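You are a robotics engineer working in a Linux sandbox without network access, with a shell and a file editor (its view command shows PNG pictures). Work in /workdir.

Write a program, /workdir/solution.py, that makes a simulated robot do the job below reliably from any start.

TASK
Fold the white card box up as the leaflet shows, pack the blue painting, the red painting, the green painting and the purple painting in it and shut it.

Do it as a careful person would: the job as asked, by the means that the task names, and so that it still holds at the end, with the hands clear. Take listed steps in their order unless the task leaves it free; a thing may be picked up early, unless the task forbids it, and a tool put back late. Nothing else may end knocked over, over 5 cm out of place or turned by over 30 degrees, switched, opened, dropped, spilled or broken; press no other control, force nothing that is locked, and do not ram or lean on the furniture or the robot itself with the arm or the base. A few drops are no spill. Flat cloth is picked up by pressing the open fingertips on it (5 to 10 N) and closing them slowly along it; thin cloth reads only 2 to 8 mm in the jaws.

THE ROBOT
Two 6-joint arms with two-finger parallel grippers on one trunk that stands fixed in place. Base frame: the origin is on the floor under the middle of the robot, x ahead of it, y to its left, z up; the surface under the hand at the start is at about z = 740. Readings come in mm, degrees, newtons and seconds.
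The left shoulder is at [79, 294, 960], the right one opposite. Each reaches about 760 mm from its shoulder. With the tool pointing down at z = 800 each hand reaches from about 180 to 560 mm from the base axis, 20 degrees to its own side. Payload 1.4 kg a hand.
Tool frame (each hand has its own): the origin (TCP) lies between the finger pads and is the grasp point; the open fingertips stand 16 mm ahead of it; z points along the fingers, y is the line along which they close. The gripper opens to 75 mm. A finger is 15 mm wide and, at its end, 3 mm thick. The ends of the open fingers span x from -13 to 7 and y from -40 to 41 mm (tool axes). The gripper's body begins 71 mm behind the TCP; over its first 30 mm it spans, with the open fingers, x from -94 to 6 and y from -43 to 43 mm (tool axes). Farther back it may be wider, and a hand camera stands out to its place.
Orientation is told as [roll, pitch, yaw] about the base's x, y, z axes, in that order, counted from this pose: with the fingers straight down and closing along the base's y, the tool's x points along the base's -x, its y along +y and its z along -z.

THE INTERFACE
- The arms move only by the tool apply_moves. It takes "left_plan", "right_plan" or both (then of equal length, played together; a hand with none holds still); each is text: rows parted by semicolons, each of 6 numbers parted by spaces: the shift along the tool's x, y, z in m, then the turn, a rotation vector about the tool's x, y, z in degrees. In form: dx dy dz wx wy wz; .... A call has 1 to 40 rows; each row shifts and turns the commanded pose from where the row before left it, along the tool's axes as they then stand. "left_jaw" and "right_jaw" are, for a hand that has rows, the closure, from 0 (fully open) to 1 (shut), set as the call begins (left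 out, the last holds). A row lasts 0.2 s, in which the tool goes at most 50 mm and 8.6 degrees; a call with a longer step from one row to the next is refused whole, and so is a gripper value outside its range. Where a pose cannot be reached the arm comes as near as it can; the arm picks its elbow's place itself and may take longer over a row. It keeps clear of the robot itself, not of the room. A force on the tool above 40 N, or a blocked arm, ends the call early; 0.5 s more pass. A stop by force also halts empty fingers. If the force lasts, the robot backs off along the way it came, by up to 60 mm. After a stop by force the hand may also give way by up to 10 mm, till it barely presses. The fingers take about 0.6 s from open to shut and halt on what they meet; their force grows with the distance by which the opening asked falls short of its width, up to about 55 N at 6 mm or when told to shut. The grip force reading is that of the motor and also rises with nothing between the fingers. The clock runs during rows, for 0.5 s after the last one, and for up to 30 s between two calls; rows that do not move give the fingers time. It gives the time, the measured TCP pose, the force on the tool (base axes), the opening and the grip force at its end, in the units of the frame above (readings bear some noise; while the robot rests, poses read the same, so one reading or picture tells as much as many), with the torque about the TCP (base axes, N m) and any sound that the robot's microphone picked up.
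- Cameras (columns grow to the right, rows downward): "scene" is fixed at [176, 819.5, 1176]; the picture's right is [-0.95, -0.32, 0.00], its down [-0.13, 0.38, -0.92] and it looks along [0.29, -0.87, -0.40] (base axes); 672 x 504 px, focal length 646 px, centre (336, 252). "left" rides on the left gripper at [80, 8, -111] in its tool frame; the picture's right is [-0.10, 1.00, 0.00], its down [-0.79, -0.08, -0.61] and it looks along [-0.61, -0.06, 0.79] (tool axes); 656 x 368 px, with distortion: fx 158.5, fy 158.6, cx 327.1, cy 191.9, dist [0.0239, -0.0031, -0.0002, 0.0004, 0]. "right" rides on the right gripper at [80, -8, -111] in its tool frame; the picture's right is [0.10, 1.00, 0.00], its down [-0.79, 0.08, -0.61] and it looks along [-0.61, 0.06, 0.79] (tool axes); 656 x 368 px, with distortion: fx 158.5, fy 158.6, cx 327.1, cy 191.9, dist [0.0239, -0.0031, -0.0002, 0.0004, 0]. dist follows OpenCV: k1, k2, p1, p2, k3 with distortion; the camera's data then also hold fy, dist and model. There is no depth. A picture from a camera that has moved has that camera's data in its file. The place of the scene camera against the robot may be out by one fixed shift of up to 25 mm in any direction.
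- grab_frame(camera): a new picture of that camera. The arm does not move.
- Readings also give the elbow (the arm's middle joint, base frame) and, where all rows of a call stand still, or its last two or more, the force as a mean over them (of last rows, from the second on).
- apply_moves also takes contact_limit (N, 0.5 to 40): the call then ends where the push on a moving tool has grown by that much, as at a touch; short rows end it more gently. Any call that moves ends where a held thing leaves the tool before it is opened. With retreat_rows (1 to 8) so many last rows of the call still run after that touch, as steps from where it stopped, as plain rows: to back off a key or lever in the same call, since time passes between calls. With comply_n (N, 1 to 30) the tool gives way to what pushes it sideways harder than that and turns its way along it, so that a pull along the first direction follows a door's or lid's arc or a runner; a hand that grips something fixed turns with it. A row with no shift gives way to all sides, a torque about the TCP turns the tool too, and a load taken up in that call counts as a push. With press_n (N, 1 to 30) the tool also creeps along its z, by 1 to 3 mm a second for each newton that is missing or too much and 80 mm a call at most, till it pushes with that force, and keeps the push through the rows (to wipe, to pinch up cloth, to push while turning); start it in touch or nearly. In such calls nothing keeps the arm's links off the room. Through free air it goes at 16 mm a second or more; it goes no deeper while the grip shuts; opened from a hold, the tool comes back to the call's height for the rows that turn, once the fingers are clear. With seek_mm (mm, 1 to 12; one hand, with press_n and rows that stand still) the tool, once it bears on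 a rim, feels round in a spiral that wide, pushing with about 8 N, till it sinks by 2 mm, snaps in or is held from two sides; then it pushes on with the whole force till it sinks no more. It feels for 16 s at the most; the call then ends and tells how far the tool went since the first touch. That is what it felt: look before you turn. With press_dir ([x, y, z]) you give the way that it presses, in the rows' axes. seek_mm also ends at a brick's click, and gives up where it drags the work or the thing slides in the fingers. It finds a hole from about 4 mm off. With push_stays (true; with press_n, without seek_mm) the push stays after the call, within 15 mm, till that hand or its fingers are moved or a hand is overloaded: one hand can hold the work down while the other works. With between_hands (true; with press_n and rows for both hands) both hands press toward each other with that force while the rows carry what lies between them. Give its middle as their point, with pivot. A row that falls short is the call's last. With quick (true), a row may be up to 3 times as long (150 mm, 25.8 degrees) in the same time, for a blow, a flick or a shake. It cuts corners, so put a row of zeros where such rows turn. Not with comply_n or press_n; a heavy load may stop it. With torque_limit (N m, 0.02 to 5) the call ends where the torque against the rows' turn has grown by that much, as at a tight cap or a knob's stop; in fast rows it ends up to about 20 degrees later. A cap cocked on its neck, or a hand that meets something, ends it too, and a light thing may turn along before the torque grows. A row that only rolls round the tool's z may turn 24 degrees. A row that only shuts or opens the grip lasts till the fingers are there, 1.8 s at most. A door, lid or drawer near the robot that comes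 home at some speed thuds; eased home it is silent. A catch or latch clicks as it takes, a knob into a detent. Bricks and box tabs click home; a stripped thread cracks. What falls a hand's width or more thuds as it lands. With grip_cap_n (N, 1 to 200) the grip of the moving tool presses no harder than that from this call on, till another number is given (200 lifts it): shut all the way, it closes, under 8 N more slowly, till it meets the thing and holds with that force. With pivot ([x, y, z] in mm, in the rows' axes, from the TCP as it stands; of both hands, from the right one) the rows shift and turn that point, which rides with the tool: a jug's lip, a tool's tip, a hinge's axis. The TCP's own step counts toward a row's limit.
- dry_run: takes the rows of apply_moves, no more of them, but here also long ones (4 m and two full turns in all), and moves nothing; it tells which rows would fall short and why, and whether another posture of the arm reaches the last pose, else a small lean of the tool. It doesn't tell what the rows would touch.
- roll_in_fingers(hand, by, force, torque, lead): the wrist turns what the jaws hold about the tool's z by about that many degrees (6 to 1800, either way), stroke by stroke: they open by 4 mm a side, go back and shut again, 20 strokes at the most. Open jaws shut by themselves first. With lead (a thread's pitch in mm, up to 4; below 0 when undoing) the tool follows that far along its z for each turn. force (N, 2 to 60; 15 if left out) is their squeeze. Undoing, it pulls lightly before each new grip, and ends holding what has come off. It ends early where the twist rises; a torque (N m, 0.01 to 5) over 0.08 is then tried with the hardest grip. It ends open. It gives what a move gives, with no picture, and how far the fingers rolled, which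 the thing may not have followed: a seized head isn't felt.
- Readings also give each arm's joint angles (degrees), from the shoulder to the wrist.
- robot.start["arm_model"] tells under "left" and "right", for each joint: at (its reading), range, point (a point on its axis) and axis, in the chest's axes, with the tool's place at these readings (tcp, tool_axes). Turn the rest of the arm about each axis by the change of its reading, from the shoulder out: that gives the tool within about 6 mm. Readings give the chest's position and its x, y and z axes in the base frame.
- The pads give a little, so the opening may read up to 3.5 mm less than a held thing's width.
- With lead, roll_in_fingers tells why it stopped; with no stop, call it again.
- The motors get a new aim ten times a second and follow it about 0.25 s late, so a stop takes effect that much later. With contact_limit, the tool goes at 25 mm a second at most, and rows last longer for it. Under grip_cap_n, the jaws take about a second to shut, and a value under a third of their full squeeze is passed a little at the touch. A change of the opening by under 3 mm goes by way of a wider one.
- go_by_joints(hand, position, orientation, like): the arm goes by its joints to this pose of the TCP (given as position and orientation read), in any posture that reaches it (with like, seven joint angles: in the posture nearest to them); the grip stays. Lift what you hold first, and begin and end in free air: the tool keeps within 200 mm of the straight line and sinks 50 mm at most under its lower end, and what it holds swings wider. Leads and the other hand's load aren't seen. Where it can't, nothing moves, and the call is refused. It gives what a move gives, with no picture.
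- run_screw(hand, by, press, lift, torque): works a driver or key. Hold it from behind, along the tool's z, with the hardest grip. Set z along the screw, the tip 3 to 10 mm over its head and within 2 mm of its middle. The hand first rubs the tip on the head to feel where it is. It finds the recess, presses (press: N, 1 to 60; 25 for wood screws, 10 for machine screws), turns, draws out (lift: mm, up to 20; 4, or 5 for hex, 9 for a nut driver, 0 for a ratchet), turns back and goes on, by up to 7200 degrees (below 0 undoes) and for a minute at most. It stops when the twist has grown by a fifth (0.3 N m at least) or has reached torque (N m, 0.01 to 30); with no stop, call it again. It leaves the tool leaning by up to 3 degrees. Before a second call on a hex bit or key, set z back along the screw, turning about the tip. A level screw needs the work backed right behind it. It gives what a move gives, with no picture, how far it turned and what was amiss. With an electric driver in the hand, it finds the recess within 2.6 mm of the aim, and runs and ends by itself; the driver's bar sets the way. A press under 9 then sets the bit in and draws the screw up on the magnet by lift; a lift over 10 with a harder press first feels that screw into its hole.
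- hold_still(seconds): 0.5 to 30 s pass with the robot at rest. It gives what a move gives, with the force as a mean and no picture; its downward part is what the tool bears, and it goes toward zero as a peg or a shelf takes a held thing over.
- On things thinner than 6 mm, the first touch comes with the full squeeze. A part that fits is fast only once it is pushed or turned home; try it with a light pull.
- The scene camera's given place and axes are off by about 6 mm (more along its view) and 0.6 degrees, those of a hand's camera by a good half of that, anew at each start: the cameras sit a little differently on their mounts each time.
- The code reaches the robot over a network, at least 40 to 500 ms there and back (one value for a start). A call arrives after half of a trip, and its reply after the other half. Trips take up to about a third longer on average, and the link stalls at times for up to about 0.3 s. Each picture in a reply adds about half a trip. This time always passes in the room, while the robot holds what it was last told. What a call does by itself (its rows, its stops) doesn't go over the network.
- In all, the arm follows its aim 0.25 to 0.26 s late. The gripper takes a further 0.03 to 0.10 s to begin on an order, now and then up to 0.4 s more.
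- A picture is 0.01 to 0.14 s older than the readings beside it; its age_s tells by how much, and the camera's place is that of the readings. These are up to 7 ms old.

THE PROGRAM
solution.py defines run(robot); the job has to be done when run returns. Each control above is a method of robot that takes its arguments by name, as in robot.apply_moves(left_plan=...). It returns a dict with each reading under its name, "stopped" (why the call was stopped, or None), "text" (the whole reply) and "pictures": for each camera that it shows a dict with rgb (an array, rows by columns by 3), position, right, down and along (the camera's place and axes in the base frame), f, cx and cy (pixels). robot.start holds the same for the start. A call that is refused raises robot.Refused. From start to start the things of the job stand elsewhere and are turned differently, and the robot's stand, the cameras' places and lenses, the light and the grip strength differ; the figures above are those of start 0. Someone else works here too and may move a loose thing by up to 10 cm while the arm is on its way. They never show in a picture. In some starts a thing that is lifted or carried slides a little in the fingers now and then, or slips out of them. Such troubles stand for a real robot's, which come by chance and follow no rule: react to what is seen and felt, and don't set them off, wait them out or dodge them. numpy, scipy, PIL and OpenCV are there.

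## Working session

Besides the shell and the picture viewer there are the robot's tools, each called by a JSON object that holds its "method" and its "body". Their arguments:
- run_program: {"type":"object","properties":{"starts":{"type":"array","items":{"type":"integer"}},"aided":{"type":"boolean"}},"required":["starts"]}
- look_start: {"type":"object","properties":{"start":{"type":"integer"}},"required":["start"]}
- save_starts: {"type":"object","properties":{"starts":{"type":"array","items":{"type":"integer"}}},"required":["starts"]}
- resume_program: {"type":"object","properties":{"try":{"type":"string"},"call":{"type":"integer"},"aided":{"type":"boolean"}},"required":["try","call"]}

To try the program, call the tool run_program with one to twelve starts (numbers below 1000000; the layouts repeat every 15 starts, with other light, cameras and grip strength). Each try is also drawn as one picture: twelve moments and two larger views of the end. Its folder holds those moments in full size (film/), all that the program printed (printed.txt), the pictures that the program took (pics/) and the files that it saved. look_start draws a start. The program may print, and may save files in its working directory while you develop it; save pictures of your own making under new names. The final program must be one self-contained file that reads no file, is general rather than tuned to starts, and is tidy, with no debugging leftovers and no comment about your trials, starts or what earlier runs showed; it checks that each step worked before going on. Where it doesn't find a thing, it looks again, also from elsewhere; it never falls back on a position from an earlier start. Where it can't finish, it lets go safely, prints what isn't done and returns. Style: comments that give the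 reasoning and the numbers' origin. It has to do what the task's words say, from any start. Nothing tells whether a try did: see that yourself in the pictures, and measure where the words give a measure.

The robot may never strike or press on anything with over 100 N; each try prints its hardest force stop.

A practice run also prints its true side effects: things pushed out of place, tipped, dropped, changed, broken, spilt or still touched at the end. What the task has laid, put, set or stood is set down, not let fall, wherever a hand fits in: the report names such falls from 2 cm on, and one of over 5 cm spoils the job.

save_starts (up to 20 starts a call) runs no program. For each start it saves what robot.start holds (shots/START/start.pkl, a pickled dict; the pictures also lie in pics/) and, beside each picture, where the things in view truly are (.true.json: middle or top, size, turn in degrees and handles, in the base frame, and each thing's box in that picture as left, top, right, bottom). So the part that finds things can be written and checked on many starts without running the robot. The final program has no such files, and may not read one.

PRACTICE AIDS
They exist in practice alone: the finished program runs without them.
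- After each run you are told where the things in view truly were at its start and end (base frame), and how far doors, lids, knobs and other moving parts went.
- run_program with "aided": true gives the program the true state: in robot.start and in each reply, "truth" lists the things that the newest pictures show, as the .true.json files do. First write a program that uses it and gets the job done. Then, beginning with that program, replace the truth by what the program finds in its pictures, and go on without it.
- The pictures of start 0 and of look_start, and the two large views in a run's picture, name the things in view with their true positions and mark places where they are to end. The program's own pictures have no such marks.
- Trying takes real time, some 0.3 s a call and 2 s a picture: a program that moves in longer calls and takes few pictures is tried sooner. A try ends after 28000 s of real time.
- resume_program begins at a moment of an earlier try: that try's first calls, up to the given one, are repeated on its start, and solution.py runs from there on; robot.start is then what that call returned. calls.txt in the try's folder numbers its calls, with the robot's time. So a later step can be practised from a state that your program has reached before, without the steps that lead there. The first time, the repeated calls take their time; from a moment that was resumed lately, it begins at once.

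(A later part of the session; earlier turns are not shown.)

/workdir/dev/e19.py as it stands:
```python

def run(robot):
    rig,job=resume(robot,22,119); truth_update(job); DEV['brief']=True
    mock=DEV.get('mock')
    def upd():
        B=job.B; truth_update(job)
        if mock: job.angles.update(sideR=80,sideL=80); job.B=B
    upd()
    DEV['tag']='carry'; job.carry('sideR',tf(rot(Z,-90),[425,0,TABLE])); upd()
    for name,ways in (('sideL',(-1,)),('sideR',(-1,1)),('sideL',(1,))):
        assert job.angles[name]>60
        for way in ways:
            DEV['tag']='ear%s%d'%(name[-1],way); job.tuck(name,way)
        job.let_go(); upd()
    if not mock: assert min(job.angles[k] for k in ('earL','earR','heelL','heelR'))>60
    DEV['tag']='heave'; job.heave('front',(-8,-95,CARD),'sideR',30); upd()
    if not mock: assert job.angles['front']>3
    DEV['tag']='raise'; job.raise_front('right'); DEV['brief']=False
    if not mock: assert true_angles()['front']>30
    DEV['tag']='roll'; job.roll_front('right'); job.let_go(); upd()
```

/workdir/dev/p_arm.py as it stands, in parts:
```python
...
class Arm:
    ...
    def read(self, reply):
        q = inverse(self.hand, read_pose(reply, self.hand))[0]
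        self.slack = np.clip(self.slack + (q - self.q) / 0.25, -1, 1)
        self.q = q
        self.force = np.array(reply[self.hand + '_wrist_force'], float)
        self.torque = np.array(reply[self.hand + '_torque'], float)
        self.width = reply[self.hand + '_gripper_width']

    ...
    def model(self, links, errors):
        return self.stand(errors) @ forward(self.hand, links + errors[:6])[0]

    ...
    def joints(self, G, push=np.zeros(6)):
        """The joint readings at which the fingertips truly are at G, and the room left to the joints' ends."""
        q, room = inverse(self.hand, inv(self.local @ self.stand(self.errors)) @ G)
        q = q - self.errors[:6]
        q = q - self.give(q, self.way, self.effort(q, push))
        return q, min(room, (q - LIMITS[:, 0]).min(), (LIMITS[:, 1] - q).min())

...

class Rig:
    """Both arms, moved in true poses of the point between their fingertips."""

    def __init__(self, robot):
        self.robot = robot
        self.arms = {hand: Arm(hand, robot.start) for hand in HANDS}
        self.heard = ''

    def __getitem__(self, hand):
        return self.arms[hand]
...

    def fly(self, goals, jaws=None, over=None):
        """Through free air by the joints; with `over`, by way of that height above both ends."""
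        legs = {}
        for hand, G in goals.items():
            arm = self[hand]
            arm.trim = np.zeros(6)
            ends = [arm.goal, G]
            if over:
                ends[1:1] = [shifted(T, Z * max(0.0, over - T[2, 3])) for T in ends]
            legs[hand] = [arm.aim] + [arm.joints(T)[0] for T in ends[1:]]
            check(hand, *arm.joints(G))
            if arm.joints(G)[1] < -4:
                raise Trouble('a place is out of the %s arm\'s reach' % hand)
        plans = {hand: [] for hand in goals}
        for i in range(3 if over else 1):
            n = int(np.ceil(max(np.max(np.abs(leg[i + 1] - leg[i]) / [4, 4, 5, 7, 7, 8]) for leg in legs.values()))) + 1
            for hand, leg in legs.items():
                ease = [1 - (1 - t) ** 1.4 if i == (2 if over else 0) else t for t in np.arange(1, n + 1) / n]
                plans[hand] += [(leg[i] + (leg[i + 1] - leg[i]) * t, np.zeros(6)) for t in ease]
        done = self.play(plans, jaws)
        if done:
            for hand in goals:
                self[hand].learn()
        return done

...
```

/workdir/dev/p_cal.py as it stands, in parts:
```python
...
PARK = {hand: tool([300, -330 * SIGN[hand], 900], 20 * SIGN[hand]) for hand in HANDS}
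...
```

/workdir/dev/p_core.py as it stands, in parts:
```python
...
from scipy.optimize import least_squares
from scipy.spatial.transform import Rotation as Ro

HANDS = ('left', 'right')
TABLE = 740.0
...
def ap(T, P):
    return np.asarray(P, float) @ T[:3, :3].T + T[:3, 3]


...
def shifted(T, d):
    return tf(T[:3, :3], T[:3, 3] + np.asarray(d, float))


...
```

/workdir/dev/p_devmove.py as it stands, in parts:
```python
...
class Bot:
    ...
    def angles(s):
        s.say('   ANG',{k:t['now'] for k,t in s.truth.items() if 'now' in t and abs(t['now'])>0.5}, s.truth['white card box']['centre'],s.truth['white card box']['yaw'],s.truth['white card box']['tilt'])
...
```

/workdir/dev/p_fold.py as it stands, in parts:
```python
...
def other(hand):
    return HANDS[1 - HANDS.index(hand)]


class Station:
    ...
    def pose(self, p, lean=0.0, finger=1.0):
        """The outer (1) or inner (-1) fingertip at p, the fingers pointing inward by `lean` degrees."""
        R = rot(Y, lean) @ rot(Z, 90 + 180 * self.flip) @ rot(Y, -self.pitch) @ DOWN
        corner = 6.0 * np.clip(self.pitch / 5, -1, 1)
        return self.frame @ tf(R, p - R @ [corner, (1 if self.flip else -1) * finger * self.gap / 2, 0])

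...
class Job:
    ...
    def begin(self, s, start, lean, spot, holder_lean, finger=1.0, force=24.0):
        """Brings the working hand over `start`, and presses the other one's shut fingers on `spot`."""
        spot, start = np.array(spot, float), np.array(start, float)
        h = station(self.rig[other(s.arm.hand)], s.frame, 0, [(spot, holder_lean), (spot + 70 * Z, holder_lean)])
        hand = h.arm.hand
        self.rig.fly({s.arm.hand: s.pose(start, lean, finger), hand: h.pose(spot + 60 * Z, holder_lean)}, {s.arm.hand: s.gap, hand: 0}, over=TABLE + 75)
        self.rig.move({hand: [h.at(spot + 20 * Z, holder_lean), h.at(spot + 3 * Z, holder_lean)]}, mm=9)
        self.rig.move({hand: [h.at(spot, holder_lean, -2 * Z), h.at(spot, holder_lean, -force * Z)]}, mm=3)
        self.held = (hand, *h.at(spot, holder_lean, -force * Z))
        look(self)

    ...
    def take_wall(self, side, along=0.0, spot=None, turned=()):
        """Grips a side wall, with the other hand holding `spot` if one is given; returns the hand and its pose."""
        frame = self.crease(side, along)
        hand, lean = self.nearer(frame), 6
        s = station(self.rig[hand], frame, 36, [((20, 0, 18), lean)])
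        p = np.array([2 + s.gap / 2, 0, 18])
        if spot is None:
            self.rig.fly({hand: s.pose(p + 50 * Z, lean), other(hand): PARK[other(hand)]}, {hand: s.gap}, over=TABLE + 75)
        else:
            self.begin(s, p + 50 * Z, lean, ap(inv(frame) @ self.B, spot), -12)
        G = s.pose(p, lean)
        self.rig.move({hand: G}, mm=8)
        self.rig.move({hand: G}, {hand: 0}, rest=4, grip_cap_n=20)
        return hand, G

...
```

```bash
cd /workdir/dev; cat p_see.py p_cal.py
```

```text
# ---------------------------------------------------------------- the box

CARD = 3.0


def _panels():
    """name: (parent, point on the crease, axis that folds it up, outline, which outline edges are cut)."""
    def both(half, cuts):
        return half + [(-x, y) for x, y in half[::-1]], cuts
    table = {
        'floor': (None, None, None, *both([(91.5, -69), (91.5, 69)], '0000')),
        'front': ('floor', (0, -69), -X, *both([(93.2, -112.2), (93.2, -75), (91.5, -69)], '100010')),
        'top': ('front', (0, -112.2), -X, *both([(89, -118.7), (89, -112.2)], '0000')),
        'inner': ('top', (0, -118.7), -X, *both([(32, -160.3), (35, -163.2), (66.5, -163.2), (69, -160.3), (86, -160.3), (89, -118.7)], '010110110101')),
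        'back': ('floor', (0, 69), X, *both([(91.5, 69), (91.5, 112.3)], '1010')),
        'lid': ('back', (0, 112.3), X, *both([(87, 112.3), (87, 240)], '0000')),
        'flap': ('lid', (0, 240), X, *both([(82.5, 240), (70.6, 275.7)], '1110')),
    }
    right = {
        'side': ('floor', (91.5, 0), -Y, [(91.5, -65.7), (134.6, -65.7), (134.6, 65.7), (91.5, 65.7)], '0100'),
        'ear': ('side', (0, -65.7), -X, [(94.8, -122), (122.7, -122), (132.7, -101.7), (132.7, -65.7), (94.8, -65.7)], '11101'),
        'heel': ('side', (0, 65.7), X, [(94.8, 65.7), (132.7, 65.7), (132.7, 96.4), (122.7, 116.6), (94.8, 116.6)], '01111'),
        'wing': ('lid', (87, 0), -Y, [(87, 118.5), (94, 119.5), (98.5, 122.2), (110.4, 135.2), (122.2, 157), (122.2, 220.6), (87, 234.4)], '0011110'),
    }
    for name, (parent, point, axis, outline, cuts) in right.items():
        table[name + 'R'] = (parent + 'R' * (parent == 'side'), point, axis, outline, cuts)
        table[name + 'L'] = (parent + 'L' * (parent == 'side'), (-point[0], point[1]), axis * [1, -1, 1],
                             [(-x, y) for x, y in outline[::-1]], cuts[-2::-1] + cuts[-1])
    return table


PANELS = _panels()
NAMES = list(PANELS)
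CREASES = NAMES[1:]
SLOTS = [[(s * 50.3 - 18.3, -64.9), (s * 50.3 - 18.3, -60.3), (s * 50.3 + 18.3, -60.3), (s * 50.3 + 18.3, -64.9)] for s in (1, -1)]


def _edge_samples(step=5.0):
    rows = []
    loops = [(k, PANELS[n][3], PANELS[n][4]) for k, n in enumerate(NAMES)] + [(0, slot, '1111') for slot in SLOTS]
    for k, outline, cuts in loops:
        for a, b, cut in zip(np.array(outline, float), np.roll(outline, -1, 0), cuts):
            length = np.linalg.norm(b - a)
            if cut == '1':
                n = max(1, int((length - 4) / step))
                d = (b - a) / length
                rows += [(k, *(a + b) / 2 + d * step * (i - (n - 1) / 2), *d) for i in range(n)]
    rows = np.array(rows)
    return rows[:, 0].astype(int), rows[:, 1:3], rows[:, 3:5]


EDGE_PANEL, EDGE_POINT, EDGE_ALONG = _edge_samples()


def frames(angles):
    """For each panel the move that takes its flat coordinates to its folded place in the floor's frame."""
    out = {'floor': np.eye(4)}
    for name in CREASES:
        parent, point, axis = PANELS[name][:3]
        out[name] = out[parent] @ about(axis, angles.get(name, 0.0), [*point, CARD / 2])
    return out


def inside(outline, P):
    """Which of the points P (n x 2) lie in the polygon."""
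    a = np.array(outline, float)[:, None]
    b = np.roll(a, -1, 0)
    crosses = (a[..., 1] > P[:, 1]) != (b[..., 1] > P[:, 1])
    x = a[..., 0] + (P[:, 1] - a[..., 1]) * (b[..., 0] - a[..., 0]) / (b[..., 1] - a[..., 1] + 1e-9)
    return (crosses & (P[:, 0] < x)).sum(0) % 2 == 1


# ---------------------------------------------------------------- pictures

class View:
    """One picture with its lens and the best known pose of its camera."""

    def __init__(self, picture):
        self.rgb = np.asarray(picture['rgb'])
        axes = np.array([picture['right'], picture['down'], picture['along']], float).T
        self.given = tf(Ro.from_matrix(axes).as_matrix(), picture['position'])
        self.pose = self.given
        self.f = np.array([picture['f'], picture.get('fy', picture['f'])], float)
        self.centre = np.array([picture['cx'], picture['cy']], float)
        self.dist = np.array(picture.get('dist', np.zeros(5)), float)
        self.blue = cv2.GaussianBlur(self.rgb[..., 2].astype(np.float32), (0, 0), 0.6)
        self.level = float(np.percentile(self.blue, 97))
        black = (self.rgb.max(2) < max(45, 0.3 * self.level)).astype(np.uint8)
        self.black = cv2.dilate(cv2.morphologyEx(black, cv2.MORPH_OPEN, np.ones((9, 9), np.uint8)), np.ones((5, 5), np.uint8))

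    def pixels(self, Pc):
        z = np.maximum(Pc[..., 2], 1e-3)
        x, y = np.clip(Pc[..., 0] / z, -4, 4), np.clip(Pc[..., 1] / z, -4, 4)
        k1, k2, p1, p2, k3 = self.dist
        r = np.minimum(x * x + y * y, 7.0)
        g = 1 + r * (k1 + r * (k2 + r * k3))
        return np.stack([x * g + 2 * p1 * x * y + p2 * (r + 2 * x * x), y * g + p1 * (r + 2 * y * y) + 2 * p2 * x * y], -1) * self.f + self.centre

    def project(self, P):
        return self.pixels(ap(inv(self.pose), P))

    def rays(self, uv):
        K = np.array([[self.f[0], 0, self.centre[0]], [0, self.f[1], self.centre[1]], [0, 0, 1]])
        xy = cv2.undistortPoints(np.asarray(uv, float).reshape(-1, 1, 2), K, self.dist).reshape(-1, 2)
        return np.c_[xy, np.ones(len(xy))]

    def sample(self, image, uv, outside=np.nan):
        uv = uv.astype(np.float32)
        return cv2.remap(image, uv[..., 0], uv[..., 1], cv2.INTER_LINEAR, borderMode=cv2.BORDER_CONSTANT, borderValue=(outside,) * 3)


def edge_points(C, angles, which=None):
    """Samples on the cut edges, each on the face that looks at the camera C (in the floor's frame)."""
    F = np.array(list(frames(angles).values()))
    if which is None:
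        eye = np.einsum('kji,kj->ki', F[:, :3, :3], C[:3, 3] - F[:, :3, 3])
        which = (np.arange(len(EDGE_PANEL)), np.where(eye[EDGE_PANEL, 2] > CARD / 2, CARD, 0.0))
    index, face = which
    G = F[EDGE_PANEL[index]]
    return np.einsum('kij,kj->ki', G[:, :3, :3], np.c_[EDGE_POINT[index], face]) + G[:, :3, 3], G, which


def visible_edges(view, C, angles, only=None):
    """Pixel, outward normal in the picture and identity of every edge sample that no other panel hides."""
    P, G, (index, face) = edge_points(C, angles)
    eye, to_camera = C[:3, 3], inv(C)
    Pc = ap(to_camera, P)
    sight = (eye - P) / np.linalg.norm(eye - P, axis=1)[:, None]
    ok = (Pc[:, 2] > 20) & (np.hypot(Pc[:, 0], Pc[:, 1]) < 2.5 * Pc[:, 2]) & (np.abs((sight * G[:, :3, 2]).sum(1)) > 0.1)
    if only is not None:
        ok &= np.isin(EDGE_PANEL, [NAMES.index(n) for n in only])
    for k, (name, F) in enumerate(frames(angles).items()):
        e, Q = ap(inv(F), eye), ap(inv(F), P)
        for level in (0.0, CARD):
            t = (level - Q[:, 2]) / (e[2] - Q[:, 2] + 1e-9)
            test = np.flatnonzero(ok & (t > 1e-3) & (t < 1) & (EDGE_PANEL != k))
            if len(test):
                ok[test] &= ~inside(PANELS[name][3], (Q[test] + t[test, None] * (e - Q[test]))[:, :2])
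    P, G, index, face = P[ok], G[ok], index[ok], face[ok]
    along = np.einsum('kij,kj->ki', G[:, :3, :2], EDGE_ALONG[index])
    out = np.einsum('kij,kj->ki', G[:, :3, :2], EDGE_ALONG[index][:, ::-1] * [1, -1])
    uv = view.pixels(ap(to_camera, P))
    tangent = view.pixels(ap(to_camera, P + 0.1 * along)) - uv
    normal = tangent[:, ::-1] * [1, -1] / (np.linalg.norm(tangent, axis=1)[:, None] + 1e-12)
    normal *= np.sign(((view.pixels(ap(to_camera, P + 0.1 * out)) - uv) * normal).sum(1))[:, None]
    free = view.sample(view.black, uv[None], 1)[0] == 0 if len(uv) else np.zeros(0, bool)
    return uv[free], normal[free], (index[free], face[free])


def edge_steps(view, uv, normal, reach):
    """The fall in brightness across each sample, at half-pixel offsets out to `reach`."""
    s = np.arange(-reach - 1, reach + 1.01, 0.5)
    points = uv[:, None] + s[None, :, None] * normal[:, None]
    v = view.sample(view.blue, points)
    v[view.sample(view.black, points, 1) > 0] = np.nan
    return s[2:-2], np.nan_to_num((v[:, :-4] - v[:, 4:]) / (v[:, :-4] + 0.25 * view.level))


def nudge(C, x):
    """The pose turned about its own origin by x[:3] degrees and shifted by x[3:6] mm."""
    return tf(cv2.Rodrigues(np.radians(x[:3]))[0] @ C[:3, :3], C[:3, 3] + x[3:6])


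def fit_edges(view, C, angles, spread, loose=None, reaches=(8, 5, 3, 2, 2)):
    """Refines the camera's pose C in the floor's frame, and the creases named in `loose`.

    `spread` is the 6 x 6 covariance of C's error; `loose` gives each free crease's spread in degrees.
    Returns pose, angles, the share of samples that found their edge, and the covariance of all.
    """
    loose = loose or {}
    x = np.zeros(6 + len(loose))
    prior = np.diag(np.r_[np.zeros(6), [1 / s ** 2 for s in loose.values()]])
    prior[:6, :6] = np.linalg.inv(spread)

    def state(x):
        return nudge(C, x), {**angles, **{n: angles.get(n, 0.0) + d for n, d in zip(loose, x[6:])}}
    H, hits = prior, np.zeros(0, bool)
    index = np.zeros(0, int)
    for reach in reaches:
        uv, normal, (index, face) = visible_edges(view, *state(x))
        hits = np.zeros(len(index), bool)
        if len(uv) < 8:
            break
        s, step = edge_steps(view, uv, normal, reach)
        k = np.clip((np.minimum(step, 0.35) * (1 - 0.5 * (s / reach) ** 2) + 0.2 * step).argmax(1), 1, len(s) - 2)
        i = np.arange(len(k))
        k = np.clip(k + np.sign(step[i, k + 1] - step[i, k - 1]).astype(int) * (np.maximum(step[i, k + 1], step[i, k - 1]) > step[i, k]), 1, len(s) - 2)
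        a, b, c = step[i, k - 1], step[i, k], step[i, k + 1]
        found = uv + (s[k] + 0.25 * np.clip((a - c) / (a - 2 * b + c - 1e-9), -2, 2))[:, None] * normal
        ok = b > 0.08
        if ok.sum() < 8:
            break
        which = (index[ok], face[ok])

        def miss(x):
            pose, now = state(x)
            return ((view.pixels(ap(inv(pose), edge_points(pose, now, which)[0])) - found[ok]) * normal[ok]).sum(1)
        r = miss(x)
        J = np.array([(miss(x + 0.01 * e) - r) / 0.01 for e in np.eye(len(x))]).T
        dx = np.zeros(len(x))
        for _ in range(6):
            w = 1 / (1 + ((r + J @ dx) / (reach / 4)) ** 2) ** 2 / 0.6 ** 2
            H = J.T @ (J * w[:, None]) + prior
            dx = -np.linalg.solve(H, J.T @ (w * r) + prior @ x)
        x = x + dx
        hits[ok] = np.abs(r + J @ dx) < 1.0
    support = {n: (int(hits[EDGE_PANEL[index] == k].sum()), int((EDGE_PANEL[index] == k).sum())) for k, n in enumerate(NAMES)}
    return (*state(x), support, np.linalg.inv(H))


def fingertips(view, mount):
    """The pixel of each open finger's point, found as the apex of its dark outline against the card."""
    tips = []
    for guess in view.pixels(ap(inv(mount), TIP_MARKS)):
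        u, v = np.meshgrid(np.arange(-13, 13, 0.125), np.arange(-13, 16, 0.125))
        patch = view.sample(view.blue, np.stack([u, v], -1) + guess)
        dark, light = np.percentile(patch, [4, 70])
        if light - dark < 0.3 * view.level:
            return None
        count, labels, stats, _ = cv2.connectedComponentsWithStats((patch < dark + 0.45 * (light - dark)).astype(np.uint8))
        rows, cols = np.nonzero(labels == 1 + stats[1:, cv2.CC_STAT_AREA].argmax())
        top = rows < rows.min() + 12
        if rows.min() == 0 or np.ptp(cols[top]) > 48:
            return None
        tips.append(guess + [u[0, 0] + cols[top].mean() / 8, v[0, 0] + rows.min() / 8])
    return np.array(tips)


TIP_MARKS = np.array([[6.0, -39.2, -2.1], [6.0, 39.2, -2.1]])


def from_above(view, middle, half, scale, height):
    """The picture laid on a level plane: rows run along the base's x, columns along its y."""
    t = np.arange(-half, half + 1e-6, scale)
    P = np.stack(np.broadcast_arrays(middle[0] + t[:, None], middle[1] + t[None], height), -1)
    Pc = ap(inv(view.pose), P)
    uv = view.pixels(Pc)
    seen = (Pc[..., 2] > 0.37 * np.hypot(Pc[..., 0], Pc[..., 1])) & (view.sample(view.black, uv, 1) == 0)
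    return view.sample(view.rgb, uv, 0).astype(np.float32), seen, P


def match_blank(view, middle, span, yaws, scale=4.0):
    """The flat blank's best place near `middle`, by its white against the bench, and a score up to 1."""
    reach = 320
    rgb, seen, _ = from_above(view, middle, span + reach, scale, TABLE + CARD)
    white = np.clip((rgb[..., 2] / (rgb[..., 0] + 1) - 0.74) / 0.08, -1, 1)
    white[(rgb.min(2) < 0.7 * rgb.max(2)) | (rgb[..., 2] < 0.4 * view.level)] = -1
    white = (white * seen).astype(np.float32)
    best = (-1.0, None)
    for yaw in yaws:
        R = rot(Z, yaw)[:2, :2]
        shape = np.zeros((int(2 * reach / scale) + 1,) * 2, np.uint8)
        for panel in PANELS.values():
            cv2.fillPoly(shape, [np.round((np.array(panel[3]) @ R.T + reach)[:, ::-1] / scale * 16).astype(np.int32)], 1, shift=4)
        band = np.ones((int(48 / scale) + 1,) * 2, np.uint8)
        template = 2.0 * shape - cv2.dilate(shape, band) - 0.6 * cv2.erode(shape, band)
        scores = cv2.matchTemplate(white, template.astype(np.float32), cv2.TM_CCORR) / np.abs(template).sum()
        _, score, _, (col, row) = cv2.minMaxLoc(scores)
        if score > best[0]:
            best = (score, tf(rot(Z, yaw), [middle[0] - span + row * scale, middle[1] - span + col * scale, TABLE]))
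    return best


def share(support, names=None):
    hit, count = np.sum([support[n] for n in names or support], 0)
    return hit / (count + 1e-9), hit


def yaw_of(B):
    return np.degrees(np.arctan2(B[1, 0], B[0, 0]))


# ---------------------------------------------------------------- calibration

def find_blank(views):
    """The flat blank's rough place from whichever of these pictures shows it best."""
    best = (0.0, None)
    for view in views:
        score, B = match_blank(view, (450, 0), 260, np.arange(0, 360, 6), scale=8.0)
        score, B = match_blank(view, B[:2, 3], 16, yaw_of(B) + np.arange(-6, 6.1, 1.5))
        C, _, support, _ = fit_edges(view, inv(B) @ view.pose, {}, np.diag([2, 2, 2, 12, 12, 12.0]) ** 2, reaches=(10, 7, 4, 2))
        fraction, hits = share(support)
        if fraction > 0.6 and hits * fraction > best[0]:
            best = (hits * fraction, level_pose(view.pose, C))
    return best[1]


def level_pose(camera, C):
    """The pose on the bench of a frame in which the camera stands at C."""
    R = rot(Z, yaw_of(camera @ inv(C)))
    return tf(R, [*(camera[:3, 3] - R @ C[:3, 3])[:2], TABLE])


def solve_arms(rig, B, sightings):
    """Both arms' errors and the blank's place, from each hand's poses as seen against the blank."""
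    spread = np.tile([1.0, 1.0, 1.0, 3, 3, 3, 0.4, 0.4, 0.4, 8, 8, 4], 2)

    def place(x):
        return nudge(B, np.array([0, 0, x[24], x[25], x[26], 0]))

    def misses(x):
        out = [x[:24] / spread, x[24:] / 100]
        for hand, links, seen in sightings:
            k = 12 * HANDS.index(hand)
            T, S = rig[hand].model(links, x[k:k + 12]), place(x) @ seen
            out += [(T[:3, 3] - S[:3, 3]) / 0.6, rotvec(T[:3, :3] @ S[:3, :3].T) / 0.15]
        return np.concatenate(out)
    start = np.r_[rig['left'].errors, rig['right'].errors, 0, 0, 0]
    x = least_squares(misses, start, max_nfev=6).x
    fit = least_squares(misses, x, loss='soft_l1', f_scale=2.0, max_nfev=6)
    rig['left'].errors, rig['right'].errors = fit.x[:12], fit.x[12:24]
    return place(fit.x), np.abs(fit.fun[27:]).reshape(-1, 6).max(1)


def calibrate(rig, B):
    """Each hand looks at the flat blank from several postures; returns the blank's place."""
    sightings = []
    for hand in HANDS:
        arm, s = rig[hand], SIGN[hand]
        rig.fly({h: PARK[h] for h in HANDS if h != hand}, {h: 75 for h in HANDS})
        middle = ap(B, [0, 10, 0])
        heading = np.degrees(np.arctan2(*(middle - arm_base(hand))[1::-1]))
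        marks, seen = [], []
        for k, (ahead, aside, height, turn, pitch, roll) in enumerate(SURVEY):
            R = rot(Z, heading)
            G = nearest_reachable(arm, tf(R @ tool([0, 0, 0], s * turn, pitch, s * roll)[:3, :3], middle + R @ [ahead, s * aside, height]))
            rig.fly({hand: G})
            view = rig.look(hand)
            marks.append(fingertips(view, arm.mount))
            guess = B
            if k == 0:
                guess = match_blank(view, B[:2, 3], 60, yaw_of(B) + np.arange(-12, 12.1, 2))[1]
            C, _, support, _ = fit_edges(view, inv(guess) @ view.pose, {}, np.diag([3, 3, 3, 10, 10, 10.0]) ** 2, reaches=(16, 12, 8, 5, 3, 2, 2))
            say('survey', hand, k, share(support), marks[-1] is not None)
            if share(support)[0] > 0.7 and share(support)[1] > 50:
                seen.append((arm.links, C))
                B = solve_arms(rig, B, sightings + [(hand, links, C @ inv(arm.mount)) for links, C in seen])[0]
        marks = [m for m in marks if m is not None]
        if len(marks) < 2 or len(seen) < 4:
            raise Trouble('the blank was not seen well enough')
        rays = view.rays(np.median(marks, 0)) @ arm.mount[:3, :3].T
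        across = [np.eye(3) - np.outer(r, r) / (r @ r) for r in rays]
        arm.mount[:3, 3] = np.linalg.solve(sum(across), sum(A @ mark for A, mark in zip(across, TIP_MARKS)))
        sightings += [(hand, links, C @ inv(arm.mount)) for links, C in seen]
        B, misses = solve_arms(rig, B, sightings)
        say('cal', hand, arm.errors, arm.mount[:3, 3], misses, B[:3, 3], yaw_of(B), arm.band, arm.bias)
    return B


def nearest_reachable(arm, G, room=5.0):
    """G, drawn toward the arm and leant outward until the joints have room."""
    out = (G[:3, 3] - arm_base(arm.hand)) * [1, 1, 0]
    out /= np.linalg.norm(out)
    for k in range(25):
        T = shifted(about(np.cross(out, Z), 2.0 * k, G[:3, 3]) @ G, -2.0 * k * out)
        if arm.joints(T)[1] >= room:
            break
    return T


PARK = {hand: tool([300, -330 * SIGN[hand], 900], 20 * SIGN[hand]) for hand in HANDS}
SURVEY = [(-20, 0, 140, 0, 0, 0), (10, -70, 70, -70, 0, 0), (-40, -90, 60, -20, -5, 25), (-50, 0, 60, 0, -15, 0),
          (-10, 90, 60, 30, 0, -25), (10, 40, 70, 75, 5, 0), (50, 0, 80, 0, 22, 0)]
```

```bash
cd /workdir/dev; cat p_dev.py mock.py mk.sh lg.sh sheet.py lib.py
```

```text
import pickle, os
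np.set_printoptions(precision=1, suppress=True, linewidth=250)
LOG = open('log.txt', 'w')
DEV = {'n': 0, 'truth': {}, 'calls': 0, 'tag': '', 'quiet': False}
def say(*a):
    import re
    print(re.sub(r'\[ +', '[', re.sub(r' +', ' ', ' '.join(str(round(x, 2) if isinstance(x, float) else x) for x in a))), file=LOG, flush=True)
class Spy:
    def __init__(s, robot):
        s.r = robot; s.start = robot.start; s.Refused = robot.Refused; s.keep(robot.start)
    def keep(s, r):
        for t in r.get('truth', []) or []: DEV['truth'][t['name'].replace('white card box ', '')] = t
        DEV['fresh'] = [t['name'].replace('white card box ', '') for t in r.get('truth', []) or []]
        if 'left_position' in r: DEV['last'] = {k: v for k, v in r.items() if k not in ('pictures', 'truth')}
    def __getattr__(s, k):
        def f(**kw):
            r = getattr(s.r, k)(**kw); DEV['calls'] += 1; s.keep(r)
            if k == 'grab_frame': DEV['pic'] = r['pictures'][kw['camera']]
            return r
        return f
TRUE_NAME = {'front wall': 'front', 'wall top': 'top', 'inner wall': 'inner', 'back wall': 'back', 'lid': 'lid', 'lid flap': 'flap'}
for _s, _t in (('left', 'L'), ('right', 'R')):
    TRUE_NAME.update({_s + ' side': 'side' + _t, _s + ' front ear': 'ear' + _t, _s + ' back ear': 'heel' + _t, _s + ' lid wing': 'wing' + _t})
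def true_angles():
    return {TRUE_NAME[k]: t['now'] for k, t in DEV['truth'].items() if 'now' in t and k in TRUE_NAME}
def true_box():
    b = DEV['truth']['white card box']; return tf(rot(Z, b['yaw']), [*b['centre'][:2], TABLE])
def moved(k, v):
    seen = DEV.setdefault('shown', {})
    if abs(seen.get(k, 0) - v) < 0.9: return False
    seen[k] = v; return True
def changed(text):
    b = DEV['truth']['white card box']; v = np.r_[b['centre'], b['yaw'], b['tilt']]
    if np.abs(v - DEV.get('boxv', 0)).max() < 1.9: return ''
    DEV['boxv'] = v; return text
def truth_line():
    if 'white card box' not in DEV['truth']: return ''
    b = DEV['truth']['white card box']; fresh = [TRUE_NAME.get(k) for k in DEV['fresh']]
    return ' '.join('%s%s=%.1f' % (k, '' if k in fresh else '?', v) for k, v in true_angles().items() if moved(k, v)) + changed(' box(%.0f %.0f %.0f y%.0f t%.0f)' % (*b['centre'], b['yaw'], b['tilt']))
def note(rig, plans, reply):
    save_state(rig, DEV['calls'])
    extra = [l for l in reply['text'].split('\n') if not l.startswith(('stops so far', 'time_s', 'left_', 'right_', 'left joints', 'right joints', 'chest'))]
    if not DEV['quiet']:
        Bi = inv(DEV['job'].B if 'job' in DEV and DEV['job'].B is not None else DEV.get('B', np.eye(4)))
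        R = Bi[:3, :3]; r0 = lambda v: np.round(v).astype(int); line = truth_line()
        if line.strip() or not DEV.get('brief'):
            say('#%d' % DEV['calls'], DEV['tag'], *['%s%s e%s F%s w%.0f' % (h[0], r0(ap(Bi, rig[h].pose[:3, 3])), r0(R @ (rig[h].pose[:3, 3] - rig[h].goal[:3, 3])), r0(R @ rig[h].force), rig[h].width) for h in plans if not (DEV.get('job') and DEV['job'].held and DEV['job'].held[0] == h and len(plans) > 1)], line)
    if extra: say('   TEXT #%d' % DEV['calls'], str(extra)[:200])
def check(hand, q, room):
    if room < 0 and DEV.get('warned') != DEV['calls']:
        DEV['warned'] = DEV['calls']; say('   REACH', hand, q, room)
def shot(rig, camera, view):
    job = DEV.get('job'); save_state(rig, DEV['calls'])
    pickle.dump(dict(pic=DEV['pic'], cam=camera, pose=view.pose, tag=DEV['tag'], truth=dict(DEV['truth']), ang=true_angles(), fresh=[TRUE_NAME.get(k) for k in DEV['fresh']],
                     B=job.B if job else DEV.get('B'), est=dict(job.angles) if job else None, tips={h: rig[h].pose for h in HANDS}, widths={h: rig[h].width for h in HANDS}), open('snap_%03d.pkl' % DEV['calls'], 'wb'))
    line = truth_line()
    if not DEV['quiet'] and (line.strip() or not DEV.get('brief')): say('#%d look' % DEV['calls'], camera, line)
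def save_state(rig, name):
    os.makedirs('st', exist_ok=True); job = DEV.get('job')
    pickle.dump(dict(arms={h: rig[h].__dict__ for h in HANDS}, truth=DEV['truth'], calls=DEV['calls'], B=DEV.get('B'), job={k: v for k, v in job.__dict__.items() if k not in ('rig', 'robot')} if job else None), open('st/%s.pkl' % name, 'wb'))
def load_state(robot, run, call):
    import glob
    d = pickle.load(open(glob.glob('/workdir/runs/%03d_*/st/%d.pkl' % (run, call))[0], 'rb')); rig = Rig.__new__(Rig); rig.robot = robot; rig.heard = ''; rig.arms = {}
    for h in HANDS:
        rig.arms[h] = Arm.__new__(Arm); rig.arms[h].__dict__.update(d['arms'][h]); rig.arms[h].push = np.r_[rig.arms[h].push, 0, 0, 0][:6]
    DEV['truth'] = {**d['truth'], **DEV['truth']}; DEV['calls'] = d['calls']
    return rig, d
def hand_cloud(w):
    P = []
    for d in (0, 8, 16, 24, 32, 40, 48, 55, 70, 87):
        back = -6 - d if d <= 40 else max(-95, -46 - (d - 40) * 3.3)
        for x in np.linspace(back, 6, 2 + int(-back / 12)):
            for y in (w / 2, w / 2 + min(3 + .3 * d, 21)): P += [(x, y, -d), (x, -y, -d)]
    for d in (87, 102, 117):
        for x in np.linspace(-94, 6, 8):
            for y in np.linspace(-43, 43, 7): P.append((x, y, -d))
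    for d in (130, 150, 170, 190, 210):
        for a in np.radians(np.arange(0, 360, 30)): P.append((-44 + 35 * np.cos(a), 35 * np.sin(a), -d))
    for x in (20, 40, 60, 82, 105):
        for y in (-28, 0, 28) if x > 50 else (-12, 12):
            for d in (108, 148) if x > 50 else (130, 145): P.append((x, y, -d))
    return np.array(P, float)
def clearance(rig, qs):
    from scipy.spatial import cKDTree
    C = [ap(rig[h].model(qs[h], rig[h].errors), hand_cloud(rig[h].width)) for h in HANDS]
    return cKDTree(C[0]).query(C[1])[0].min(), min(c[c[:, 2] > -1e9][-200:, 2].min() for c in C) - TABLE
_play = Rig.play
def play(self, plans, jaws=None, **o):
    n = max(len(p) for p in plans.values())
    gaps = [clearance(self, {h: plans[h][min(i, len(plans[h]) - 1)][0] if h in plans else self[h].aim for h in HANDS}) for i in range(0, n, 2)]
    g = np.min(gaps, 0)
    if g[0] < 18 or g[1] < 12: say('   CLOSE hands %.0f body-table %.0f' % tuple(g), DEV['tag'])
    return _play(self, plans, jaws, **o)
Rig.play = play
def look(job):
    job.rig.look('scene')
def truth_update(job):
    look(job); job.angles = {k: v for k, v in true_angles().items()}
    if 'true0' not in job.__dict__: job.true0 = job.B @ inv(true_box())
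    job.B = job.true0 @ true_box()
def resume(robot, run, call):
    robot = Spy(robot); rig, d = load_state(robot, run, call); job = DEV['job'] = Job(rig, d['B'])
    job.__dict__.update(d['job'] or {})
    return rig, job
# offline: runs solution.py against a robot that lands exactly on its aim; prints warnings only
import os,sys,pickle,gc,numpy as np
os.makedirs('/tmp/mock',exist_ok=True); os.chdir('/tmp/mock')
G={'__name__':'sol'}; exec(compile(open('/workdir/solution.py').read(),'solution.py','exec'),G)
class M:
    Refused=RuntimeError
    start=pickle.load(open('/workdir/shots/%s/start.pkl'%(sys.argv[1] if len(sys.argv)>1 else 13),'rb'))
    w={'left':75,'right':75}
    def rep(s):
        rig=G['DEV']['job'].rig; r={'time_s':0,'text':'','stopped':None,'pictures':s.start['pictures']}
        for h in G['HANDS']:
            T=G['forward'](h,rig[h].aim)[0]
            r[h+'_position']=T[:3,3]-G['TIP']*T[:3,2]; r[h+'_orientation']=G['Ro'].from_matrix(T[:3,:3]@G['DOWN']).as_euler('xyz',degrees=True)
            r[h+'_wrist_force']=-rig[h].push[:3]; r[h+'_torque']=[0,0,0]; r[h+'_gripper_width']=s.w[h]; r[h+'_finger_force']=0
        return r
    def apply_moves(s,**k):
        for h in s.w:
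            if h+'_jaw' in k: s.w[h]=75*(1-k[h+'_jaw'])
        return s.rep()
    def grab_frame(s,camera): return s.rep()
    def hold_still(s,seconds): return s.rep()
G['DEV']['mock']=True
try: G['run'](M())
finally:
    L=open('log.txt').read().split('\n'); print(len(L),'lines'); last=''
    for i,l in enumerate(L):
        if 'REACH' in l or 'CLOSE' in l: print(l[:110],'|',L[i+1][:40])
#!/bin/bash
cd /workdir/dev; cat p_core.py p_see.py p_arm.py p_cal.py p_fold.py p_dev.py "$@" > ../solution.py; python3 -m py_compile ../solution.py
#!/bin/bash
# lg.sh [from-call] [to-call] : tail of the newest log
f=$(ls -d /workdir/runs/* | tail -1); [ -n "$RUN" ] && f=$(ls -d /workdir/runs/$RUN* | tail -1)
awk -v a=${1:-0} -v b=${2:-99999} '/^#/{n=substr($1,2)+0} n>=a&&n<=b' $f/log.txt | grep -v '^survey' | sed 's/\[0 0 0\] F/ F/' | cut -c1-${W:-190}; tail -5 $f/printed.txt
import sys,glob,cv2,numpy as np
# sheet.py run cols scale file-patterns...
run=glob.glob('/workdir/runs/%03d_*'%int(sys.argv[1]))[0]; cols=int(sys.argv[2]); sc=float(sys.argv[3])
fs=[]
for p in sys.argv[4:]: fs+=sorted(glob.glob(run+'/pics/'+p+'.png'))
ims=[]
for f in fs:
    im=cv2.imread(f); im=cv2.resize(im,None,fx=sc,fy=sc,interpolation=cv2.INTER_CUBIC if sc>1 else cv2.INTER_AREA); cv2.putText(im,f.split('/')[-1][:-4],(5,18),0,0.6,(0,255,255),2); ims.append(im)
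H=max(i.shape[0] for i in ims);W=max(i.shape[1] for i in ims)
S=np.zeros((H*((len(ims)+cols-1)//cols),W*cols,3),np.uint8)
for k,im in enumerate(ims): S[k//cols*H:k//cols*H+im.shape[0],k%cols*W:k%cols*W+im.shape[1]]=im
cv2.imwrite('/tmp/a.png',S); print(len(fs),S.shape)
import sys,pickle,glob,json; sys.path.insert(0,'/workdir/dev')
for _p in ['p_core.py','p_see.py','p_arm.py','p_cal.py']: exec(open('/workdir/dev/'+_p).read())
np.set_printoptions(precision=2,suppress=True,linewidth=200)
def overlay(view,C,angles,sc=2):
    im=cv2.resize(view.rgb,None,fx=sc,fy=sc,interpolation=cv2.INTER_CUBIC)
    uv,n,_=visible_edges(view,C,angles)
    for u in uv: cv2.circle(im,(int((u[0]+.5)*sc),int((u[1]+.5)*sc)),1,(255,0,0),-1)
    return im[...,::-1].copy()
```

View /workdir/start0/pics/000_scene.png

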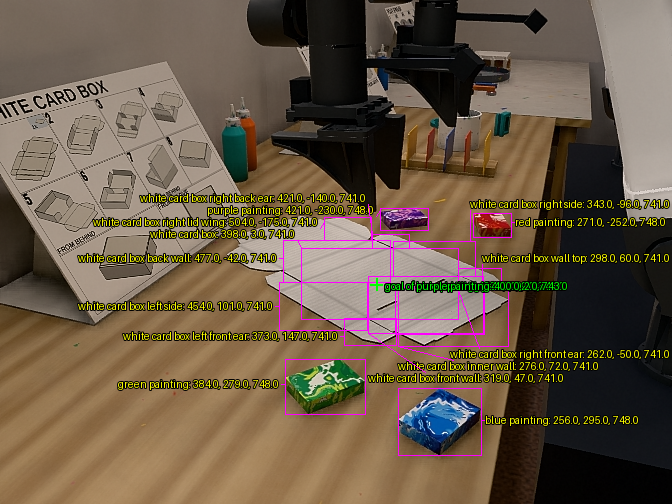

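```bash
cd /workdir/dev; python3 - <<'E'
import re
s=open('p_arm.py').read()
s=s.replace('''class Rig:
''','''def hand_points(gap):
    """Points on the fingers, the gripper's body and its camera, in the fingertips' frame."""
    P = []
    for d in (0, 8, 16, 24, 32, 40, 48, 55, 70, 87):
        back = -6 - d if d <= 40 else max(-95, -46 - (d - 40) * 3.3)
        P += [(x, side * y, -d) for x in np.linspace(back, 6, 2 + int(-back / 12)) for y in (gap / 2, gap / 2 + min(3 + 0.3 * d, 21)) for side in (-1, 1)]
    P += [(x, y, -d) for d in (87, 102, 117) for x in np.linspace(-94, 6, 8) for y in np.linspace(-43, 43, 7)]
    P += [(-44 + 35 * np.cos(a), 35 * np.sin(a), -d) for d in range(130, 211, 20) for a in np.radians(np.arange(0, 360, 30))]
    P += [(x, y, -d) for x in (20, 40) for y in (-12, 12) for d in (130, 145)]
    P += [(x, y, -d) for x in (60, 82, 105) for y in (-28, 0, 28) for d in (108, 148)]
    return np.array(P, float)


class Rig:
''')
s=s.replace('''    def fly(self, goals, jaws=None, over=None):
        """Through free air by the joints; with `over`, by way of that height above both ends."""
        legs = {}
''','''    def apart(self, joints):
        """The least distance between the two hands at these joint angles."""
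        left, right = (ap(self[h].model(joints[h], self[h].errors), hand_points(self[h].width)) for h in HANDS)
        return cKDTree(left).query(right)[0].min()

    def travel(self, goals, jaws=None, over=TABLE + 75):
        """Flies the hands together, in turn, or with one of them parked first: whichever keeps them apart."""
        def gap(stages):
            at, least = {h: self[h].goal for h in HANDS}, np.inf
            for stage in stages:
                ends = [{h: self[h].joints(shifted(T, Z * max(0.0, over - T[2, 3])))[0] for h, T in poses.items()} for poses in (at, {**at, **stage})]
                least = min([least] + [self.apart({h: ends[0][h] * (1 - t) + ends[1][h] * t for h in HANDS}) + 25 * abs(2 * t - 1) ** 3 for t in np.linspace(0, 1, 13)])
                at.update(stage)
            return least
        final = {**{h: self[h].goal for h in HANDS}, **goals}
        ways = [[goals]] + [[{h: goals[h]} for h in order if h in goals] for order in (HANDS, HANDS[::-1])]
        ways += [[{a: PARK[a]}, {b: final[b]}, {a: final[a]}] for a, b in (HANDS, HANDS[::-1])]
        for stage in max(ways, key=lambda stages: min(gap(stages), 40) - len(stages)):
            self.fly(stage, {h: w for h, w in (jaws or {}).items() if h in stage}, over)

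    def fly(self, goals, jaws=None, over=None):
        """Through free air by the joints; with `over`, by way of that height above both ends."""
        legs = {}
''')
open('p_arm.py','w').write(s)
s=open('p_core.py').read()
s=s.replace('from scipy.spatial.transform','from scipy.spatial import cKDTree\nfrom scipy.spatial.transform')
open('p_core.py','w').write(s)
s=open('p_fold.py').read()
s=s.replace('self.rig.fly({s.arm.hand: s.pose(start, lean, finger), hand: h.pose(spot + 60 * Z, holder_lean)}, {s.arm.hand: s.gap, hand: 0}, over=TABLE + 75)','self.rig.travel({s.arm.hand: s.pose(start, lean, finger), hand: h.pose(spot + 60 * Z, holder_lean)}, {s.arm.hand: s.gap, hand: 0})')
s=s.replace('self.rig.fly({hand: s.pose(p + 50 * Z, lean), other(hand): PARK[other(hand)]}, {hand: s.gap}, over=TABLE + 75)','self.rig.travel({hand: s.pose(p + 50 * Z, lean), other(hand): PARK[other(hand)]}, {hand: s.gap})')
open('p_fold.py','w').write(s)
E
./mk.sh e19.py; time python3 mock.py 13
```

```text
123 lines
real	0m3.806s
user	0m3.768s
sys	0m0.102s
```

{"method": "resume_program", "body": {"try": "022_start13", "call": 119, "aided": true}}

```text
start 13: the program crashed; ended at 316 s after 67 calls; force stops 0; side effects: art box left front ear is still touched; picture: runs/024_start13/film.png
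truly, at the start (base frame, mm): white card box middle [405.0, -11.0, 741.0], turned -105.0 degrees; blue painting middle [413.0, 195.0, 748.0], turned -118.0 degrees; white card box inside top [407.0, -11.0, 743.0], turned -105.0 degrees; red painting middle [397.0, -276.0, 748.0], turned 41.0 degrees; green painting middle [638.0, 208.0, 748.0], turned 61.0 degrees; purple painting middle [588.0, -276.0, 748.0], turned 140.0 degrees; white card box left front ear middle [345.0, 122.0, 741.0], turned to -0.0 degrees (shut 90.0, open 0.0); white card box wall top middle [294.0, 19.0, 741.0], turned to -0.0 degrees (shut 90.0, open 0.0); white card box inner wall middle [270.0, 25.0, 741.0], turned to 0.0 degrees (shut 90.0, open 0.0); white card box front wall middle [318.0, 12.0, 741.0], turned to -0.0 degrees (shut 90.0, open 0.0); white card box left side middle [435.0, 98.0, 741.0], turned to 0.0 degrees (shut 90.0, open 0.0); white card box right front ear middle [287.0, -96.0, 741.0], turned to -0.0 degrees (shut 90.0, open 0.0); white card box right side middle [376.0, -120.0, 741.0], turned to 0.0 degrees (shut 90.0, open 0.0); white card box left back ear middle [522.0, 75.0, 741.0], turned to 0.0 degrees (shut 90.0, open 0.0); white card box right back ear middle [463.0, -143.0, 741.0], turned to 0.0 degrees (shut 90.0, open 0.0); white card box back wall middle [493.0, -34.0, 741.0], turned to -0.0 degrees (shut 90.0, open 0.0)
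truly, at the end (base frame, mm): white card box middle [394.0, 35.0, 742.0], turned -89.0 degrees; blue painting middle [413.0, 195.0, 748.0], turned -118.0 degrees; white card box inside top [395.0, 35.0, 743.0], turned -89.0 degrees; red painting middle [397.0, -276.0, 748.0], turned 41.0 degrees; green painting middle [638.0, 208.0, 748.0], turned 61.0 degrees; purple painting middle [588.0, -276.0, 748.0], turned 140.0 degrees; white card box left front ear middle [299.0, 134.0, 761.0], turned to -2.6 degrees (shut 90.0, open 0.0); white card box right side middle [395.0, -66.0, 761.0], turned to 64.7 degrees (shut 90.0, open 0.0); white card box right back ear middle [485.0, -64.0, 761.0], turned to 0.1 degrees (shut 90.0, open 0.0); white card box left side middle [392.0, 134.0, 762.0], turned to 67.8 degrees (shut 90.0, open 0.0); white card box right front ear middle [303.0, -65.0, 762.0], turned to 7.2 degrees (shut 90.0, open 0.0); white card box front wall middle [303.0, 33.0, 742.0], turned to 0.3 degrees (shut 90.0, open 0.0); white card box back wall middle [484.0, 36.0, 742.0], turned to -0.0 degrees (shut 90.0, open 0.0); white card box wall top middle [278.0, 33.0, 742.0], turned to -0.3 degrees (shut 90.0, open 0.0); white card box inner wall middle [254.0, 32.0, 742.0], turned to 0.5 degrees (shut 90.0, open 0.0); white card box left back ear middle [459.0, 113.0, 771.0], turned to 88.5 degrees (shut 90.0, open 0.0)
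truly, parts that move: white card box left front ear turns from 90 (shut) to 0 (open) degrees: -0 at the start, -15.4 to 0.2 on the way, -2.6 at the end; white card box wall top turns from 90 (shut) to 0 (open) degrees: -0 at the start, -0.3 to -0 on the way, -0.3 at the end; white card box inner wall turns from 90 (shut) to 0 (open) degrees: 0 at the start, 0 to 0.5 on the way, 0.5 at the end; white card box front wall turns from 90 (shut) to 0 (open) degrees: -0 at the start, -0.2 to 1 on the way, 0.3 at the end; white card box left side turns from 90 (shut) to 0 (open) degrees: 0 at the start, -0.1 to 141.8 on the way, 67.8 at the end; white card box right front ear turns from 90 (shut) to 0 (open) degrees: -0 at the start, -14.7 to 20.7 on the way, 7.2 at the end; white card box right side turns from 90 (shut) to 0 (open) degrees: 0 at the start, -0.2 to 141.4 on the way, 64.7 at the end; white card box left back ear turns from 90 (shut) to 0 (open) degrees: 0 at the start, -15.4 to 165 on the way, 88.5 at the end
Traceback (most recent call last):
  File "solution.py", line 1079, in run
    if not mock: assert min(job.angles[k] for k in ('earL','earR','heelL','heelR'))>60
                        ^^^^^^^^^^^^^^^^^^^^^^^^^^^^^^^^^^^^^^^^^^^^^^^^^^^^^^^^^^^^^^
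AssertionError
```

```bash
cd /workdir/dev; ./lg.sh; ls ../runs/024_start13/pics ../runs/024_start13/film
```

```text
#120 look scene earL=-2.3 sideL=81.2 earR=-1.0 sideR=81.1 heelL=-2.2 heelR=-1.0 wingL?=1.3 wingR?=1.4 box(406 -11 741 y-105 t0)
#124 carry r[94 -2 18] e[0 -1 -2] F[1 0 1] w2 sideR=84.0
#125 carry r[77 38 21] e[1 -1 2] F[2 -2 0] w2 box(426 -2 743 y-91 t1)
#126 carry r[77 41 21] e[-1 1 1] F[0 -1 0] w30 sideR=81.2
#131 earL-1 r[48 -1 4] e[0 -1 1] F[1 -1 18] w0 box(426 -2 741 y-91 t0)
#134 earL-1 l[-102 105 17] e[-1 2 1] F[-1 2 0] w50 sideL=94.1 heelL=32.0
#135 earL-1 l[-95 97 19] e[-8 12 2] F[-2 5 0] w50 sideL=92.8 heelL=54.0
#136 earL-1 l[-87 67 18] e[-5 3 1] F[1 2 0] w50 sideL=91.7 heelL=118.6
#137 earL-1 l[-76 47 19] e[-1 -4 -2] F[0 1 0] w42 sideL=82.2 heelL=129.7
#138 earL-1 l[-80 40 20] e[0 -1 -1] F[1 2 0] w32 sideL=81.1 heelL=142.8
#139 earL-1 l[-84 37 20] e[-1 3 0] F[1 2 0] w22 sideL=82.7 heelL=155.3
#140 earL-1 l[-90 35 20] e[-2 4 0] F[1 2 -1] w15 sideL=79.5 heelL=165.0
#141 earL-1 l[-91 34 69] e[-3 2 -1] F[0 -1 -1] w15 sideL=81.1 heelL=89.0
 TEXT #149 ["right hand out of reach, approached as far as the arm can: row 5 (row 5: the arm would meet the robot's body; short by 7.0 mm and 0.0 degrees)"]
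 TEXT #150 ["right hand out of reach, approached as far as the arm can: row 1 (row 1: the arm would meet the robot's body; short by 10.0 mm and 1.0 degrees)"]
#151 earR-1 r[109 -113 18] e[27 -16 0] F[7 -7 10] w50 earR=19.8 sideR=96.4
#155 earR-1 r[106 -87 16] e[21 -48 -11] F[1 -8 3] w22 earR=15.2 sideR=97.6
#156 earR-1 r[101 -49 19] e[13 -15 -7] F[2 -2 0] w15 earR=7.5
#157 earR-1 r[92 -33 68] e[3 2 -2] F[-1 1 -1] w15 sideR=81.2
#160 earR1 r[109 106 16] e[6 3 -1] F[1 3 0] w50 sideR=98.0 heelR=14.6
#163 earR1 r[106 87 26] e[31 37 6] F[5 8 -1] w42 sideR=102.3 heelR=11.6
#164 earR1 r[104 70 27] e[24 29 6] F[2 6 -1] w32 sideR=103.4 heelR=7.9
#165 earR1 r[101 48 21] e[18 14 1] F[0 3 0] w22 sideR=102.3 heelR=0.1
#166 earR1 r[101 36 17] e[13 5 -2] F[0 2 -1] w15 sideR=97.0
#167 earR1 r[98 34 68] e[9 2 -3] F[0 2 -1] w15 sideR=81.2
#169 earR1 l[-75 -25 18] e[-27 -24 -55] F[0 1 -1] w0 box(418 7 742 y-90 t0)
#171 earL1 l[-172 -148 35] e[-30 -24 -28] F[0 0 0] w50 r[52 -1 60] e[3 -1 -3] F[1 -4 0] w0 sideL=68.4 box(394 36 742 y-89 t0)
#172 earL1 r[50 2 8] e[1 2 2] F[-1 -1 1] w0 sideR=67.0
#173 earL1 r[50 3 4] e[1 3 1] F[0 0 19] w0 sideR=61.8
 TEXT #175 ["left hand out of reach, approached as far as the arm can: row 2 (row 2: the arm would meet the robot's body; short by 8.0 mm and 0.0 degrees)"]
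 TEXT #176 ["left hand out of reach, approached as far as the arm can: row 1 (row 1: the arm would meet the robot's body; short by 9.0 mm and 2.0 degrees)"]
 TEXT #177 ["left hand out of reach, approached as far as the arm can: row 1 (row 1: the arm would meet the robot's body; short by 11.0 mm and 1.0 degrees)"]
 TEXT #178 ["left hand out of reach, approached as far as the arm can: row 1 (row 1: the arm would meet the robot's body; short by 9.0 mm and 1.0 degrees)"]
#179 earL1 l[-184 -164 23] e[-109 -109 -5] F[-1 0 0] w42 sideR=59.7
 TEXT #179 ["left hand out of reach, approached as far as the arm can: row 1 (row 1: the arm would meet the robot's body; short by 11.0 mm and 1.0 degrees)"]
 TEXT #180 ["left hand out of reach, approached as far as the arm can: row 1 (row 1: the arm would meet the robot's body; short by 11.0 mm and 1.0 degrees)"]
#181 earL1 l[-185 -165 22] e[-101 -126 -5] F[0 -1 0] w22 sideR=58.5
 TEXT #181 ["left hand out of reach, approached as far as the arm can: row 1 (row 1: the arm would meet the robot's body; short by 10.0 mm and 1.0 degrees)"]
 TEXT #182 ["left hand out of reach, approached as far as the arm can: row 1 (row 1: the arm would meet the robot's body; short by 11.0 mm and 1.0 degrees)"]
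 TEXT #183 ['stopped in row 8 (right hand): the arm was blocked (hand on something outside); the commanded pose is now the measured one']
#184 earL1 r[54 1 12] e[5 0 -11] F[0 0 -1] w0 sideR=64.7
  File "solution.py", line 1079, in run
    if not mock: assert min(job.angles[k] for k in ('earL','earR','heelL','heelR'))>60
                        ^^^^^^^^^^^^^^^^^^^^^^^^^^^^^^^^^^^^^^^^^^^^^^^^^^^^^^^^^^^^^^
AssertionError
../runs/024_start13/film:
00_51s.png
01_72s.png
02_91s.png
03_110s.png
04_132s.png
05_156s.png
06_201s.png
07_206s.png
08_229s.png
09_257s.png
10_294s.png
11_316s.png

../runs/024_start13/pics:
148_scene.json
148_scene.png
149_scene.json
149_scene.png
150_scene.json
150_scene.png
158_scene.json
158_scene.png
162_scene.json
162_scene.png
175_scene.json
175_scene.png
179_scene.json
179_scene.png
203_scene.json
203_scene.png
207_scene.json
207_scene.png
219_scene.json
219_scene.png
```

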